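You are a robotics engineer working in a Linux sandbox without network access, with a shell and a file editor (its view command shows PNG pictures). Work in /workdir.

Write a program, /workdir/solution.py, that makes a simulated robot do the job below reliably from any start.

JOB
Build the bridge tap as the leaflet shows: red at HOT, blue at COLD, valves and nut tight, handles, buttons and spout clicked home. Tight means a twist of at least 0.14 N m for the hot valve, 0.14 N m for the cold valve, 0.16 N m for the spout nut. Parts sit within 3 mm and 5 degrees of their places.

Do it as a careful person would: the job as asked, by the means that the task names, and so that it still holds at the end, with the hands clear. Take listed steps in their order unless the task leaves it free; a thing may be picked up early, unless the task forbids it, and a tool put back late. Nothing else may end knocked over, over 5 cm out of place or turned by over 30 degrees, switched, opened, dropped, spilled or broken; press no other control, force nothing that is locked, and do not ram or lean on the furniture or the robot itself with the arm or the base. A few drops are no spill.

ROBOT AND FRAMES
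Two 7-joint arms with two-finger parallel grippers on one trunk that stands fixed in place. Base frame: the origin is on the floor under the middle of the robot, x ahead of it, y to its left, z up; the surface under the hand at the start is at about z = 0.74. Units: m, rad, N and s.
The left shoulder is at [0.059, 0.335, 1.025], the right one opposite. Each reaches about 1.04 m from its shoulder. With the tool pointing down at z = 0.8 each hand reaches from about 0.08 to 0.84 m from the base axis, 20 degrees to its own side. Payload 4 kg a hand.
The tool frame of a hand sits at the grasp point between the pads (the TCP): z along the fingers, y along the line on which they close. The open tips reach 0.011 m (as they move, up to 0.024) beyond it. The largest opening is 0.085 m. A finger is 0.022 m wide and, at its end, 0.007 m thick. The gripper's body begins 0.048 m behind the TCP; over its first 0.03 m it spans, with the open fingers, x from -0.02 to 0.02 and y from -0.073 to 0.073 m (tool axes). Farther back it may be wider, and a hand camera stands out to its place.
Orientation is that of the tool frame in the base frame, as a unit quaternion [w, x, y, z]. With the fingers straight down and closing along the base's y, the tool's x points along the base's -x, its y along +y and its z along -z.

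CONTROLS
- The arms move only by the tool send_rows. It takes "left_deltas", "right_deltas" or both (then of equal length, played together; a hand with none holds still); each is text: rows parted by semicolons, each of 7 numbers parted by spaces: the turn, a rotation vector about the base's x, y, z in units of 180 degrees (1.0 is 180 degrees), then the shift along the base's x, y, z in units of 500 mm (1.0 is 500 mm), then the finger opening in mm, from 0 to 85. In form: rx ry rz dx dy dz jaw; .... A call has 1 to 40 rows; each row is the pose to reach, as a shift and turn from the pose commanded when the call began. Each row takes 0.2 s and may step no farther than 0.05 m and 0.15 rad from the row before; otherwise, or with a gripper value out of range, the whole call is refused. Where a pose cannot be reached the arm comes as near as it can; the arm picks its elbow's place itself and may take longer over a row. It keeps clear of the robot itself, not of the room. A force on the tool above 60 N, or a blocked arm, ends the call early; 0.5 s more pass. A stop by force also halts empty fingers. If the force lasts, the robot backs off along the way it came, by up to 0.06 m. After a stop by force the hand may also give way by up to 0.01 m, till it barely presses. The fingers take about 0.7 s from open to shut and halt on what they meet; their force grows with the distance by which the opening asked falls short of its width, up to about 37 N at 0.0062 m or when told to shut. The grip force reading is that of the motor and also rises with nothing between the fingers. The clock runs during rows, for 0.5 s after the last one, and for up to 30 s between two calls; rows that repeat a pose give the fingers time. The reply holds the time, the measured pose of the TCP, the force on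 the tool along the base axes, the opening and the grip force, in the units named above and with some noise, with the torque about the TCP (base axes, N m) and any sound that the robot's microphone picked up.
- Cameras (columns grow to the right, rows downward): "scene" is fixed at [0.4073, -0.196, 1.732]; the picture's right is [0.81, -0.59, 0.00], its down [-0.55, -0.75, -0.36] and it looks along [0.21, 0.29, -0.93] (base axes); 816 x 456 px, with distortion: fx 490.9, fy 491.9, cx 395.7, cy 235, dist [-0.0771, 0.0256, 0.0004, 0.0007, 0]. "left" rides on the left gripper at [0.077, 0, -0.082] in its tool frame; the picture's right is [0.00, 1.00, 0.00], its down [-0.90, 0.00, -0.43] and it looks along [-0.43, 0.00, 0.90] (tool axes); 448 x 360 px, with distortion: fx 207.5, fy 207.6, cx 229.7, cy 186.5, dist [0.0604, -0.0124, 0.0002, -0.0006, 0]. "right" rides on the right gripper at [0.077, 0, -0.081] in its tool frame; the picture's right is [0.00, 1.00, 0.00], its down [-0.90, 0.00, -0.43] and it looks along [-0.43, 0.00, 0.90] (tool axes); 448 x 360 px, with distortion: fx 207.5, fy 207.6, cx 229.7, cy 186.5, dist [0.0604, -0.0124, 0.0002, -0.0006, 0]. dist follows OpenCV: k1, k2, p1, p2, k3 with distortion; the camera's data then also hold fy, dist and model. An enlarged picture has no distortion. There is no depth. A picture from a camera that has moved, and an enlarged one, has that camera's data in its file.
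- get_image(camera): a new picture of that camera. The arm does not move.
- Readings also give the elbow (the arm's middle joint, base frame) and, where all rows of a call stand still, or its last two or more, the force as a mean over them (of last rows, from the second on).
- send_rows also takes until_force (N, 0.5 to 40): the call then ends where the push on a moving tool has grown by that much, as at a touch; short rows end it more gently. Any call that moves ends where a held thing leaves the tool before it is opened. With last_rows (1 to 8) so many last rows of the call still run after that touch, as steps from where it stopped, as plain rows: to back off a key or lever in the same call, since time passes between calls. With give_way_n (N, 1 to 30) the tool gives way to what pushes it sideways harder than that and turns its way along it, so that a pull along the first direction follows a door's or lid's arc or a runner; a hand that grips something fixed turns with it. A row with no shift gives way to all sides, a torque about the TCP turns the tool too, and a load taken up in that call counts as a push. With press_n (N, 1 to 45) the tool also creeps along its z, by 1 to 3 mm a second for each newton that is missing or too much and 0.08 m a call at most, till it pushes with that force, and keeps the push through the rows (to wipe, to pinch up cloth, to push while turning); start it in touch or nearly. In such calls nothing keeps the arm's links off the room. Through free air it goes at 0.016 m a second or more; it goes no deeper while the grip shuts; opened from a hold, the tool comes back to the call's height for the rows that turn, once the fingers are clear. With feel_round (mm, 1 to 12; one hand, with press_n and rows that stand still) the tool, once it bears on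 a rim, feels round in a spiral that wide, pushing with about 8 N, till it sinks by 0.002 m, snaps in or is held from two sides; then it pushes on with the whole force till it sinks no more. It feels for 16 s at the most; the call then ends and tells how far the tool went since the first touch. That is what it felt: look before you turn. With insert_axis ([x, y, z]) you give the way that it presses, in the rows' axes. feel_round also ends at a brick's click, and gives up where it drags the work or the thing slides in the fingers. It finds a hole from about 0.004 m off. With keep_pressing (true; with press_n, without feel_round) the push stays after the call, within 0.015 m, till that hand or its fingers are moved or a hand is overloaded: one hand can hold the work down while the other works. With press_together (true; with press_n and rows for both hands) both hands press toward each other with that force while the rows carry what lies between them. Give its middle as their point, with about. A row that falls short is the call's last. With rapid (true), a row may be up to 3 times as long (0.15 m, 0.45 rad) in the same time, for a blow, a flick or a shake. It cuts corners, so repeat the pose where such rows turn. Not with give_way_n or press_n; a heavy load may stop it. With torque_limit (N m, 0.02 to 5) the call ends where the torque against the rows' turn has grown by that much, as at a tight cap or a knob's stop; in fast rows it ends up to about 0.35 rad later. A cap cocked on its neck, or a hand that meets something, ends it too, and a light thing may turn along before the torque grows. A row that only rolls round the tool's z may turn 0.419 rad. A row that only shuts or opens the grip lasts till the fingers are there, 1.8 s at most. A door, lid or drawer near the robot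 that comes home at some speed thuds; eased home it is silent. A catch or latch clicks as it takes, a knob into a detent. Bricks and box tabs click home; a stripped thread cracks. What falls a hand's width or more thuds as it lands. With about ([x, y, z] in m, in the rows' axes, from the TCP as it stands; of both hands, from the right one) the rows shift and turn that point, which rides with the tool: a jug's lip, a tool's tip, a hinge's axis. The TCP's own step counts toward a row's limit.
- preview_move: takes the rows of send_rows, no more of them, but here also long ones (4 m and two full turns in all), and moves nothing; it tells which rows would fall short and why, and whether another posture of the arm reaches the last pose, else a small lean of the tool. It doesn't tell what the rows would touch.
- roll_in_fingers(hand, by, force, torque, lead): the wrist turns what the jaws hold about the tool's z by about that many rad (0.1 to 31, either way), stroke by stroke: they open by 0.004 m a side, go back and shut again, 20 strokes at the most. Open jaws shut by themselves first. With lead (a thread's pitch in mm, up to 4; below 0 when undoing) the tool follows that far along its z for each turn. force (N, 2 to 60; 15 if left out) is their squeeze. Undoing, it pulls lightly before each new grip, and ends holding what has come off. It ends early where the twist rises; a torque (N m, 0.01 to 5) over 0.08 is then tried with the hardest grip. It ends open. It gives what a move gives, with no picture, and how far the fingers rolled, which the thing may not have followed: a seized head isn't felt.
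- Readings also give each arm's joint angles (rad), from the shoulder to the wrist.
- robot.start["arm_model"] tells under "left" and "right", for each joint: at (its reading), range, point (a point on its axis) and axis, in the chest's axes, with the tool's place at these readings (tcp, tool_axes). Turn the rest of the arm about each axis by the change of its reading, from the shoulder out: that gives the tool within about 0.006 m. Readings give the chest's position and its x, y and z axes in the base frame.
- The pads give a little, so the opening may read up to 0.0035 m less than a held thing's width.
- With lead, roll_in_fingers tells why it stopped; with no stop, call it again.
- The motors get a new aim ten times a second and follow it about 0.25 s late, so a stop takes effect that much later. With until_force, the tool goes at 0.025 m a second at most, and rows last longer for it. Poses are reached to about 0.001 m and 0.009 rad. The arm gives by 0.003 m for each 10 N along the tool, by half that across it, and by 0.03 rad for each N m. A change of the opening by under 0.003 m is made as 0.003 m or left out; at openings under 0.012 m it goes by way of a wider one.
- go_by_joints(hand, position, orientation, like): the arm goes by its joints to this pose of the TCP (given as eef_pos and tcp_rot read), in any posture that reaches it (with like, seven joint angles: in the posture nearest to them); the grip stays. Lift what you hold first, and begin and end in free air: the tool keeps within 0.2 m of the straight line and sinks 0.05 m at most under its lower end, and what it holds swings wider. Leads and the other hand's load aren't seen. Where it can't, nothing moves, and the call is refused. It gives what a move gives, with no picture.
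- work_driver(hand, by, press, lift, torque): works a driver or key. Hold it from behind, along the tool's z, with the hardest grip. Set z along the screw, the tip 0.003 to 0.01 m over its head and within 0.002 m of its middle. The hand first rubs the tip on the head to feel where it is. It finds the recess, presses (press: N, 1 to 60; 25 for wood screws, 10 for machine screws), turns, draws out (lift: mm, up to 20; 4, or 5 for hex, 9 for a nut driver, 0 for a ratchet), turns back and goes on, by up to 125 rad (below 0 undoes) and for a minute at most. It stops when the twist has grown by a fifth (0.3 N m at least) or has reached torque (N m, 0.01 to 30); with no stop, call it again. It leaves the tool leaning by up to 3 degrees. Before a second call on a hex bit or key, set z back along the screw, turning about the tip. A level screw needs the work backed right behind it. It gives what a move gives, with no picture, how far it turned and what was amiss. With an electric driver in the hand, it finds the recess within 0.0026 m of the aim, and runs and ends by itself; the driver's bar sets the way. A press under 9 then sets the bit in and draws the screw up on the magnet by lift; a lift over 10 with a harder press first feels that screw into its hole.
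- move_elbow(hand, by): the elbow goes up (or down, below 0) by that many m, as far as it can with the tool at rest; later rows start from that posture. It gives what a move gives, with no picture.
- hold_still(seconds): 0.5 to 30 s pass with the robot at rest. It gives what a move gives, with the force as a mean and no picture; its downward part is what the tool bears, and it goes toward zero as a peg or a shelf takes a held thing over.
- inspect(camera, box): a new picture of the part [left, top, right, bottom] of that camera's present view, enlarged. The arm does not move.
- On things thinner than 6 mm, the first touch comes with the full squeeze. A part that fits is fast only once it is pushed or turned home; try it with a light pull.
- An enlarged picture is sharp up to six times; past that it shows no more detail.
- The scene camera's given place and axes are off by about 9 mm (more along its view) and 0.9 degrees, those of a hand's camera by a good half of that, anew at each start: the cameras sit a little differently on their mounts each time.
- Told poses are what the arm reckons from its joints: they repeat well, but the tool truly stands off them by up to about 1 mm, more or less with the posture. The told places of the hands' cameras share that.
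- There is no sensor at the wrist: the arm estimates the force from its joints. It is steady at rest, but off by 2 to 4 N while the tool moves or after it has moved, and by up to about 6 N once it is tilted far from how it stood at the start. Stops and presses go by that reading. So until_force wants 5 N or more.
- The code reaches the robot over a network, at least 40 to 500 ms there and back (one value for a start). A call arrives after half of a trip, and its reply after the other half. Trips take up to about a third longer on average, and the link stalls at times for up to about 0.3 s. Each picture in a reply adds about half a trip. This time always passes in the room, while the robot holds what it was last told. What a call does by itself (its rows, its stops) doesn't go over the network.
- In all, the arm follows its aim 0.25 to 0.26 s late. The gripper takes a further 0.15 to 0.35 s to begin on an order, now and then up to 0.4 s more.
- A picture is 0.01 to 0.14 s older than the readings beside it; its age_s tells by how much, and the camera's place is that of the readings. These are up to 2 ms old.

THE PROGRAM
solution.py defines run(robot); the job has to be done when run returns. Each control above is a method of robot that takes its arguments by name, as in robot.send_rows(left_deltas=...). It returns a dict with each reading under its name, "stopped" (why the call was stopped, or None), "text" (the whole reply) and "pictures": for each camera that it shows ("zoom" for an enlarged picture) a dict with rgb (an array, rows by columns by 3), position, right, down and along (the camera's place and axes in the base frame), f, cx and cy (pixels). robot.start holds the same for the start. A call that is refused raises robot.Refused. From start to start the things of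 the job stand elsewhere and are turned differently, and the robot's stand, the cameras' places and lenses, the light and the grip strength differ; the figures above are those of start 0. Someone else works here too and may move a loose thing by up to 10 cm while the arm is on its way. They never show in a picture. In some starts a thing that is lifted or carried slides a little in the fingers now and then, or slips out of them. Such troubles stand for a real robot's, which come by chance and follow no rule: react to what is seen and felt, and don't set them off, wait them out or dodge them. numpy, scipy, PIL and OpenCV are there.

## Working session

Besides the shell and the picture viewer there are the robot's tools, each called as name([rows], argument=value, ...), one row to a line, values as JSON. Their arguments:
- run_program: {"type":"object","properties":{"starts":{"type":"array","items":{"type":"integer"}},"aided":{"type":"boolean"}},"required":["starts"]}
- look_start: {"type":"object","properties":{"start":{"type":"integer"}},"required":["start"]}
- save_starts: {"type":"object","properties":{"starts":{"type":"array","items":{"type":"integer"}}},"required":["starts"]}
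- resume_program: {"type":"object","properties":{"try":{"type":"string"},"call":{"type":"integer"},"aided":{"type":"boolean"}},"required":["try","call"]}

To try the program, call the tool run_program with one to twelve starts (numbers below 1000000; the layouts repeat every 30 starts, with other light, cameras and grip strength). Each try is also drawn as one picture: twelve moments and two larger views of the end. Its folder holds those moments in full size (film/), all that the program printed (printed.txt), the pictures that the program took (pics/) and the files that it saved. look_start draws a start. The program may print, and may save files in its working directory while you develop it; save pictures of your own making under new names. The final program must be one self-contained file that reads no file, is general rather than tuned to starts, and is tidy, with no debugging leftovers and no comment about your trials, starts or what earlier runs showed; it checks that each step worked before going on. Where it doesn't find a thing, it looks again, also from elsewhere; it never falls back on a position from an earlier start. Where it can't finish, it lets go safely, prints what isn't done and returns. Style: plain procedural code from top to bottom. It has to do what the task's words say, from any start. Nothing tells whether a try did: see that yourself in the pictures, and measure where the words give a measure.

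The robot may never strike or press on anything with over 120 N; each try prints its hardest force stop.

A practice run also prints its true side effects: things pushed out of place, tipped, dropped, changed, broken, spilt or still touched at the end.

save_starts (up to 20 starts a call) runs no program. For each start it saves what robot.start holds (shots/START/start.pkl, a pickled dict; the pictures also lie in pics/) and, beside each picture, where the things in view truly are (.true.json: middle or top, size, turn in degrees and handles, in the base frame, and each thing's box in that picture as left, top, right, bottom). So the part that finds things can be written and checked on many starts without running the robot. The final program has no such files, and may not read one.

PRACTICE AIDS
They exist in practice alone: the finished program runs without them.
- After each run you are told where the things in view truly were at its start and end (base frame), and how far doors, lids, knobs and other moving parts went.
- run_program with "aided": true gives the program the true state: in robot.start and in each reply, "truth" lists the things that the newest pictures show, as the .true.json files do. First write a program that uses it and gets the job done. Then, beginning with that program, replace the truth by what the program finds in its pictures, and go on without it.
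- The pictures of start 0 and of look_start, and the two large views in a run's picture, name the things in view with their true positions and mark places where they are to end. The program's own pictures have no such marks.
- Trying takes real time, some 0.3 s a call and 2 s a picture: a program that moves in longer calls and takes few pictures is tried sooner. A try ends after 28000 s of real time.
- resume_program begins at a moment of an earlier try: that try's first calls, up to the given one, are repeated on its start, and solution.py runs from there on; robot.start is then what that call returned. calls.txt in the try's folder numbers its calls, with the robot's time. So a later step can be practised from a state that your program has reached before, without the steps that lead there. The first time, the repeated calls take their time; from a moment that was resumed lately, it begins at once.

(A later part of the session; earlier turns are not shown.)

```bash
cd /workdir; cat dev/p7_fast.py dev/p8_run.py dev/hooks.py dev/drops.py dev/resume.py dev/build.sh dev/ed.py dev/dv.py
```

```text
# ---------------------------------------------------------------- making fast

STROKE = 4 * np.pi / 3
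PITCH = 1.5 * MM
TIGHT = 0.3
SQUARE = np.radians(2)


def screw_home(part):
    """Turn a part that rests on its thread clockwise, stroke by stroke; tells whether it came tight."""
    kind, pose = part["kind"], part["pose"]
    hand, opening = nearest_hand(pose[:3, 3]), KINDS[kind]["width"][1] + 0.009
    start = frame(pose[:3, 3]) @ grip_frame(kind, outward(hand, pose[:3, 3]) + STROKE / 2)
    use(hand)
    travel(hand, backed(start, standoff(kind, grip_frame(kind, 0))), opening)
    thread, lead = KINDS[kind]["rest"] - KINDS[kind]["seat"], PITCH * STROKE / (2 * np.pi)
    for sunk in np.arange(0, thread + 2 * lead, lead):
        if not go_exactly(hand, shifted(start, -min(sunk, thread) * UP)):
            return False
        # The first stroke presses lightly, so that the thread takes.
        sink = lead + 0.002 * (sunk == 0)
        steps = np.arange(12) / 11
        if send(hand, [(-STROKE * t * UP, -sink * t * UP, 0) for t in steps], torque_limit=1.3 * TIGHT)["stopped"]:
            break
        send(hand, [(STROKE * t * UP, (sink - lead) * t * UP, opening) for t in steps])
    # It is tight when a fresh grip can hardly turn it with the whole torque.
    for _ in range(7):
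        reply = act("roll_in_fingers", hand=hand, by=7, force=20, torque=TIGHT, lead=PITCH / MM)
        STATE[hand].update(aim=tool_pose(hand), opening=float(reading(hand, "grip_width")))
        firm = "twist" in str(reply["stopped"])
        if reply["stopped"] and (not firm or reply["fingers rolled"] < 0.1):
            break
    go(hand, shifted(STATE[hand]["aim"], 0.04 * UP), step=0.02)
    return firm


def skew(part):
    """The turn that a cross or a spout on the tap still needs."""
    if part["kind"] not in SYMMETRY:
        return 0.0
    return wrap(bearing(on_tap(part, "seat")[:3, 0]) - bearing(part["pose"][:3, 0]), SYMMETRY[part["kind"]])


def set_square(part):
    """Turn a cross or a spout on the tap in line with the body; the spout is pushed home by its collar too."""
    plan = plan_grasp(part)
    if plan is None:
        return
    hand, grip = plan
    approach(hand, part, grip)
    if close_on(hand, part, grip):
        foot, angle = part["pose"][:3, 3], bearing(part["pose"][:3, 0])
        go(hand, *(frame(foot, turn((angle + t * skew(part)) * UP)) @ grip for t in (0.5, 1)))
        if part["kind"] == "spout":
            push(hand)
        let_go(hand, part)


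def push_home(part):
    """Push on a part's top with shut fingertips."""
    top = place(part["pose"], middle_of(SHAPES[part["kind"]]))
    hand = nearest_hand(top)
    use(hand)
    pose = frame(top + (fingertip(0) + 0.003) * UP, pointing(outward(hand, top)))
    travel(hand, backed(pose, 0.02), 0)
    if go_exactly(hand, pose):
        push(hand)
    unload(hand)
    go(hand, backed(pose, 0.03), step=0.02)


def make_fast(part):
    """Do the next thing that a part resting at its site needs; tells whether it is then home."""
    kind = part["kind"]
    if kind in ("shroud", "ring"):
        return True
    if kind in ("valve", "nut"):
        part["fast"] = screw_home(part)
    elif not STATE["clicked"] and (kind == "spout" or abs(skew(part)) > SQUARE):
        set_square(part)
    elif not STATE["clicked"]:
        push_home(part)
    part["fast"] |= STATE["clicked"]
    return sight_placed(part, "seat") and part["fast"]


# ---------------------------------------------------------------- the job

def at_site(part):
    """Whether a part stands upright on its own site, at least as low as it sinks by itself."""
    shift = part["pose"][:3, 3] - on_tap(part, "rest")[:3, 3]
    return np.linalg.norm(shift[:2]) < 0.004 and -0.01 < shift[2] < 0.003 and part["pose"][2, 2] > np.cos(0.07)


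def fit_part(part):
    """Bring one part to its place and make it fast; tells whether that worked."""
    STATE["clicked"] = False
    STATE["scenes"].append(scene_view())
    for _ in range(12):
        if part["pose"] is None and not find_again(part):
            return False
        if at_site(part):
            if make_fast(part):
                return True
        elif part["fast"]:
            return False
        else:
            bring(part)
    return False


def begin(robot):
    parts = [{"kind": kind, "side": side, "pose": None, "last": None, "missed": [], "fast": False, "fitted": False}
             for kind, side in LEAFLET]
    STATE.clear()
    STATE.update(robot=robot, readings=dict(robot.start), busy=None, clicked=False, parts=parts, fixtures=[], homes=[],
                 scenes=[], tap=frame((0, 0, TABLE)), sites={"red": (0, SPAN, 0), "blue": (0, -SPAN, 0), None: (0, 0, 0)})
    STATE.update({"scene error": frame(), "scene size": robot.start["pictures"]["scene"]["rgb"].shape[1::-1]})
    for hand in HANDS:
        STATE[hand] = describe_hand(robot.start, hand)


def build():
    for hand in HANDS:
        unwind(hand)
    STATE["scenes"].append(scene_view())
    if not any(find_tap(TABLE + 0.01, np.arange(-0.02, 0.021, 0.01)) and calibrate() for _ in range(3)):
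        print("The tap's body was not found.")
        return
    find_parts()
    calibrate_scene()
    for part in STATE["parts"]:
        part["fitted"] = fit_part(part)
        if not part["fitted"]:
            return


def withdraw(hand):
    """Lower whatever a hand still holds until it rests, let go of it, and move clear."""
    if STATE[hand]["opening"] == 0 and not empty(hand):
        nudge(hand, (TABLE - reading(hand, "eef_pos")[2]) * UP, rows=40, until_force=8)
        nudge(hand, opening=reading(hand, "grip_width") + 0.012)
        go(hand, backed(STATE[hand]["aim"], 0.05))
    park(hand)


def report():
    for part in STATE["parts"]:
        name = {"red": "hot ", "blue": "cold ", None: ""}[part["side"]] + part["kind"]
        if not part["fitted"]:
            print(f"Not done: the {name} is not fitted.")
        elif abs(skew(part)) > np.radians(5):
            print(f"Not done: the {name} has clicked home askew.")


def run(robot):
    begin(robot)
    try:
        build()
    except robot.Refused as refusal:
        print("A move was refused:", refusal)
    for hand in HANDS:
        withdraw(hand)
    report()


# ================================================================ DEV ONLY
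import pickle, sys, time, traceback
np.set_printoptions(suppress=True, linewidth=200, precision=4)
LOG = []
TRUTH = {}
_act, _look, _fit, _measure, _identify, _press, _fit_part, _run, _locate, _changes, _plan, _lose, _screw = act, look, fit, measure, identify, press, fit_part, run, locate, changes, plan_grasp, lose, screw_home
def callers(skip=2):
    return [f.name for f in traceback.extract_stack()[:-skip] if f.filename == __file__ or "solution" in f.filename]
def now():
    return "#%d %.0fs" % (STATE.get("calls", 0), STATE["readings"].get("clock", 0))
def act(control, **arguments):
    reply = _act(control, **arguments)
    STATE["calls"] = STATE.get("calls", 0) + 1
    seen = {}
    truth = reply.get("truth", None) if control == "inspect" else None
    for t in truth or []:
        seen.setdefault(t["name"], []).append(t)
    TRUTH.update(seen)
    extra = {k: v for k, v in reply.items() if k in ("stopped", "heard", "fingers rolled") and v is not None}
    if extra and control not in ("inspect", "get_image"):
        print("   !", now(), [c for c in callers() if c not in ("send", "nudge", "go")][-2:], str(extra).replace("; the commanded pose is now the measured one", "")[:170])
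    LOG.append(dict(n=STATE["calls"], control=control, arguments=arguments, truth=truth, tag=callers(),
                    reply={k: v for k, v in reply.items() if k not in ("pictures", "truth", "text")},
                    aims={h: STATE[h]["aim"].copy() for h in HANDS}))
    return reply
def look(hand, point, radius):
    view = _look(hand, point, radius)
    LOG[-1].update(hand=hand, point=np.array(point), mount=np.array(STATE[hand]["mount"]), fingers=view["fingers"], told=view["told"],
                   tap=STATE["tap"].copy(), fits=[], parts=[dict(p) for p in STATE["parts"]])
    view["n"], view["entry"] = STATE["calls"], LOG[-1]
    return view
def kind_of(shape):
    return next((k for k, s in SHAPES.items() if s[0] is shape[0]), "site")
def say(pose):
    return "%s tilt %.0f>%.0f yaw %.1f" % ((pose[:3, 3] * 1e3).round(1), np.degrees(np.arccos(np.clip(pose[2, 2], -1, 1))), np.degrees(bearing(pose[:3, 2])) * (abs(pose[2, 2]) < 0.9998), np.degrees(bearing(pose[:3, 0])))
def note(tag, view, kind, quality, pose):
    view["entry"]["fits"].append((tag, kind, quality, pose))
    print("  %-12s %s %-6s q %.2f" % (tag, now(), kind, quality), say(pose), nearest_true(kind, pose))
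NAMES = {"shroud": "valve shroud", "ring": "bearing ring", "nut": "spout nut", "spout": "swivel spout", "site": "tap body", "boss": "tap body"}
def nearest_true(kind, pose):
    ts = [t for n, l in TRUTH.items() for t in l if n == NAMES.get(kind) or (kind not in NAMES and n.endswith(kind))]
    if not ts: return ""
    t = min(ts, key=lambda t: np.linalg.norm(np.array(t["centre"][:2]) - pose[:2, 3]))
    return "| %s %s y%s t%s" % (t["centre"], t["foot_top_z"][0], t["yaw"], t["tilt"])
def fit(views, shape, pose, spread, others=(), prior=None):
    r = _fit(views, shape, pose, spread, others, prior)
    if sys._getframe(1).f_code.co_name == "sight_site": note("sight_site", views[0], kind_of(shape), r[0], r[1])
    return r
_fit_hard, _best_pose, _sight_held, _release = fit_hard, best_pose, sight_held, plan_release
def sight_held(hand, part, views):
    global fit_hard
    tries, before = [], part["held"].copy()
    def spy(views, *a, **k):
        tries.append((*_fit_hard(views, *a, **k), views[0])); return tries[-1][:2]
    fit_hard = spy
    try: r = _sight_held(hand, part, views)
    finally: fit_hard = _fit_hard
    if tries:
        q, pose, view = max(tries, key=first); note("sight_held%d" % len(tries), view, part["kind"], q, pose)
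        for v in views[1:]: v["entry"]["fits"].append(("sight_held", part["kind"], q, pose))
        d = place(part["held"], middle_seen(part["kind"])) - place(before, middle_seen(part["kind"])); a = rotation_vector(part["held"][:3, :3] @ before[:3, :3].T)
        if np.abs(d).max() > 0.0015 or np.abs(a[:2]).max() > 0.035: print("   SLID", (d * 1e3).round(1), np.degrees(a).round(1))
    return r
def measure(views, shape, poses, reach, others=(), effort=_fit_hard):
    r = _measure(views, shape, poses, reach, others, effort)
    c = callers()[-1]
    if c != "identify":
        note(c, views[-1], kind_of(shape), *r)
    return r
def best_pose(views, part, poses):
    r = _best_pose(views, part, poses)
    if r[1] is not None:
        views[0]["entry"]["fits"].append(("best_pose", part["kind"], *r)); note("best_pose", views[1], part["kind"], *r)
    return r
def plan_release(hand, part):
    t = time.process_time(); r = _release(hand, part)
    print("  release", r is not None and (say(r @ part["held"]), "tool tilt %.2f" % np.arccos(-r[2, 2])), "cpu %.1f" % (time.process_time() - t))
    return r
def identify(view, point):
    r = _identify(view, point)
    note("identify", view, r[1], r[0], r[2])
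    return r
def locate(part, point):
    t = time.process_time()
    r = _locate(part, point)
    print("  LOCATE", now(), part["kind"], point.round(3), "found" if r is not None else "none", "cpu %.0f" % (time.process_time() - t))
    return r
def changes(before, view, size):
    r = _changes(before, view, size); print("  CHANGES", now(), [p[:2].round(3).tolist() for p in r]); return r
def plan_grasp(part, deliver=True):
    t = time.process_time(); r = _plan(part, deliver)
    print("  plan", deliver, r and (r[0], "lean %.2f cam %.2f tilt %.2f twist %.2f" % (np.arccos(np.clip(-r[1][2, 2], -1, 1)), r[1][2, 0], np.arccos(np.clip(-(part["pose"] @ r[1])[2, 2], -1, 1)), twist(r[0], part["pose"] @ r[1]))), "cpu %.1f" % (time.process_time() - t))
    return r
def lose(part, pose):
    print("  LOST", now(), part["kind"], centre_of(part["kind"], pose).round(3), callers()[-1:], [float(reading(h, "grip_width")) for h in HANDS]); _lose(part, pose)
def screw_home(part):
    t = STATE["readings"]["clock"]; n = len(LOG); r = _screw(part)
    print("  screwed", r, now(), "took %.0f" % (STATE["readings"]["clock"] - t), "strokes", sum("torque_limit" in e["arguments"] for e in LOG[n:])); return r
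def brief(hand, tag=""):
    r = STATE["readings"]
    print(tag, now(), hand, r[hand + "_eef_pos"], "F", r[hand + "_force"], "w", r[hand + "_grip_width"])
def true(*names):
    print("      truth", [(t["name"], t["centre"], t["foot_top_z"], t["yaw"], t["tilt"]) for n in names for t in TRUTH.get(n, [])])
def press(hand, force, rows=5):
    _press(hand, force, rows)
    held = [p for p in STATE["parts"] if "held" in p and not p["fitted"]]
    brief(hand, "  press %d foot %s" % (force, ["%.1f" % (foot_height(hand, p) / MM) for p in held[-1:] if STATE[hand]["opening"] == 0 and holding(hand, p["kind"])]))
def dump():
    pickle.dump(dict(log=LOG, state={k: v for k, v in STATE.items() if k not in ("robot", "readings", "scenes")}), open("log.pkl", "wb"))
def checkpoint(name):
    pickle.dump({k: v[:1] if k == "scenes" else v for k, v in STATE.items() if k != "robot"}, open("state_%s.pkl" % name, "wb"))
def restore(robot, path):
    STATE.clear(); STATE.update(pickle.load(open(path, "rb"))); STATE["robot"] = robot; STATE["readings"].update(robot.start)
def fit_part(part):
    k = [p is part for p in STATE["parts"]].index(True)
    print("PART", k, part["kind"], part["side"], now()); checkpoint(k)
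    return _fit_part(part)
def run(robot):
    try:
        _run(robot)
    finally:
        dump()
        print("\n" * 0 + "END", now(), "".join("+" if p["fitted"] else "-" for p in STATE["parts"]))


# ================================================================ DEV ONLY: forced drops
_go = go
RNG = np.random.default_rng()
def go(hand, *waypoints, opening=None, step=0.04):
    c = callers()[-2:]
    part = next((p for p in STATE["parts"] if not p["fitted"]), None)
    if c == ["line_up", "travel"] and not part.get("dropped"):
        part["dropped"] = True
        arm = STATE[hand]
        poses = route(hand, arm["aim"], waypoints, step)[:40]
        k = int(RNG.integers(min(3, len(poses) - 1), len(poses) + 1))
        aim = arm["aim"]
        rows = [(rotation_vector(p[:3, :3] @ aim[:3, :3].T), p[:3, 3] - aim[:3, 3], 0 if i < k - 3 else open_width(part["kind"])) for i, p in enumerate(poses[:k])]
        send(hand, rows)
        nudge(hand, rows=2)
        print("  DROP", now(), part["kind"], "row", k, "of", len(poses), "foot", (tool_pose(hand) @ part["held"])[:3, 3].round(3))
        _go(hand, shifted(arm["aim"], 0.03 * UP))
        nudge(hand, opening=0)
        return False
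    return _go(hand, *waypoints, opening=opening, step=step)


def run(robot):
    restore(robot, RESUME)
    for key, value in RESUME_DEFAULTS.items(): STATE.setdefault(key, value)
    try:
        for part in STATE["parts"]:
            if not part["fitted"]:
                part["fitted"] = fit_part(part)
                if not part["fitted"]: break
        for hand in HANDS: park(hand)
    finally:
        dump(); print("END", now(), "".join("+" if p["fitted"] else "-" for p in STATE["parts"]))
RESUME_DEFAULTS = {"scene size": (816, 456)}
#!/bin/bash
# usage: build.sh [extra dev files...]
cd /workdir && cat dev/p[0-9]_*.py "$@" > solution.py && python3 -m py_compile solution.py && wc -l solution.py
def sub(path,a,b,cnt=1):
    path='/workdir/dev/'+path
    s=open(path).read(); assert a in s,(path,a); open(path,'w').write(s.replace(a,b,cnt))
def between(path,a,b,new):
    path='/workdir/dev/'+path
    s=open(path).read(); i=s.index(a); j=len(s) if b is None else s.index(b,i); open(path,'w').write(s[:i]+new+s[j:])
"""offline helpers"""
import json,pickle,sys,glob,time
from PIL import Image
for _f in sorted(glob.glob('/workdir/dev/p[0-9]_*.py')): exec(open(_f).read())
np.set_printoptions(suppress=True,linewidth=190,precision=4)
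def loadpic(path):
    d=json.load(open(path+'.json')); d['rgb']=np.array(Image.open(path+'.png').convert('RGB')); return d
def loadrun(name):
    d=pickle.load(open(f'/workdir/runs/{name}/log.pkl','rb'))
    pics=sorted(glob.glob(f'/workdir/runs/{name}/pics/*_zoom.json'))
    ins=[e for e in d['log'] if e['control']=='inspect']
    pics=pics[len(pics)-len(ins):]
    for e,p in zip(ins,pics): e['path']=p[:-5]
    d['by']={e['n']:e for e in d['log']}; d['looks']=ins
    return d
def viewof(e,mount=None):
    v=make_view(loadpic(e['path']),e['told'],e['mount'] if mount is None else mount,e.get('fingers')); v['n']=e['n']; return v
def draw(view,items,scale=2,others=(),text=None):
    im=cv2.resize(np.clip(view['rgb'],0,255).astype(np.uint8),None,fx=scale,fy=scale,interpolation=cv2.INTER_CUBIC)
    for shape,pose in items:
        p,t=outline(view,shape,pose,others,pixels=5)
        for u,v in project(view,place(pose,p)):
            if abs(u)<5000 and abs(v)<5000: cv2.circle(im,(int(round((u+.5)*scale-.5)),int(round((v+.5)*scale-.5))),1 if scale>1 else 0,(0,255,0),-1)
    if text is not None: cv2.putText(im,str(text),(3,14),0,0.5,(255,255,0),1)
    return im
def sheet(ims,cols,path='/workdir/pics/a.png'):
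    h=max(i.shape[0] for i in ims); w=max(i.shape[1] for i in ims); rows=(len(ims)+cols-1)//cols
    m=np.zeros((rows*h,cols*w,3),np.uint8)
    for k,i in enumerate(ims): m[(k//cols)*h:(k//cols)*h+i.shape[0],(k%cols)*w:(k%cols)*w+i.shape[1]]=i
    Image.fromarray(m).save(path)
```

```bash
cd /workdir; cp -r dev dev_ctx8_backup_tmp; mkdir -p dev/old/ctx8a; cp dev/*.py dev/old/ctx8a/; rm -rf dev_ctx8_backup_tmp
for f in runs/022_start*/printed.txt; do awk '/PART 10/{p=1} p&&/press|snap/{print}' $f | cut -c1-150 | awk '{printf "%s %s | ", $1,$2} END{print ""}'; done; cat dev/t13.py | head -40; ls runs | tail -15; nproc
```

```text
press 8 | press 15 | ! #404 | press 25 | 
press 8 | press 15 | ! #412 | press 25 | 
press 8 | press 15 | ! #408 | press 25 | 
press 8 | press 15 | press 25 | ! #411 | press 35 | 
press 8 | press 15 | press 25 | ! #442 | press 35 | 

press 8 | press 15 | press 25 | ! #456 | press 35 | 
press 8 | press 15 | press 25 | ! #405 | press 35 | 
press 8 | press 15 | press 25 | ! #451 | press 35 | 
press 8 | ! #419 | press 15 | 
press 8 | press 15 | press 25 | ! #410 | press 35 | 
press 8 | press 15 | press 25 | ! #408 | press 35 | 
exec(open('/workdir/dev/dv.py').read())
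ims=[]
for a in sys.argv[1:]:
    s,ns=a.split(':'); d=loadrun(s if '_' in s else '019_start'+s)
    for n in map(int,ns.split(',')):
        e=d['by'][n]
        if e['control']!='inspect': e=max((x for x in d['looks'] if x['n']<n),key=lambda x:x['n'])
        v=viewof(e); f=e['fits'] or next((x['fits'] for x in d['looks'] if x['n']>e['n'] and x.get('fits')))
        ims.append(draw(v,[(SHAPES[k],p) for t,k,q,p in f[:1] if k in SHAPES],1,text='%s #%d %s q%.2f'%(s,e['n'],f[0][0],f[0][2])))
sheet(ims,4)
019_start28
020_start16
021_start16
022_start30
022_start31
022_start32
022_start33
022_start34
022_start35
022_start36
022_start37
022_start38
022_start39
022_start40
022_start41
2
```

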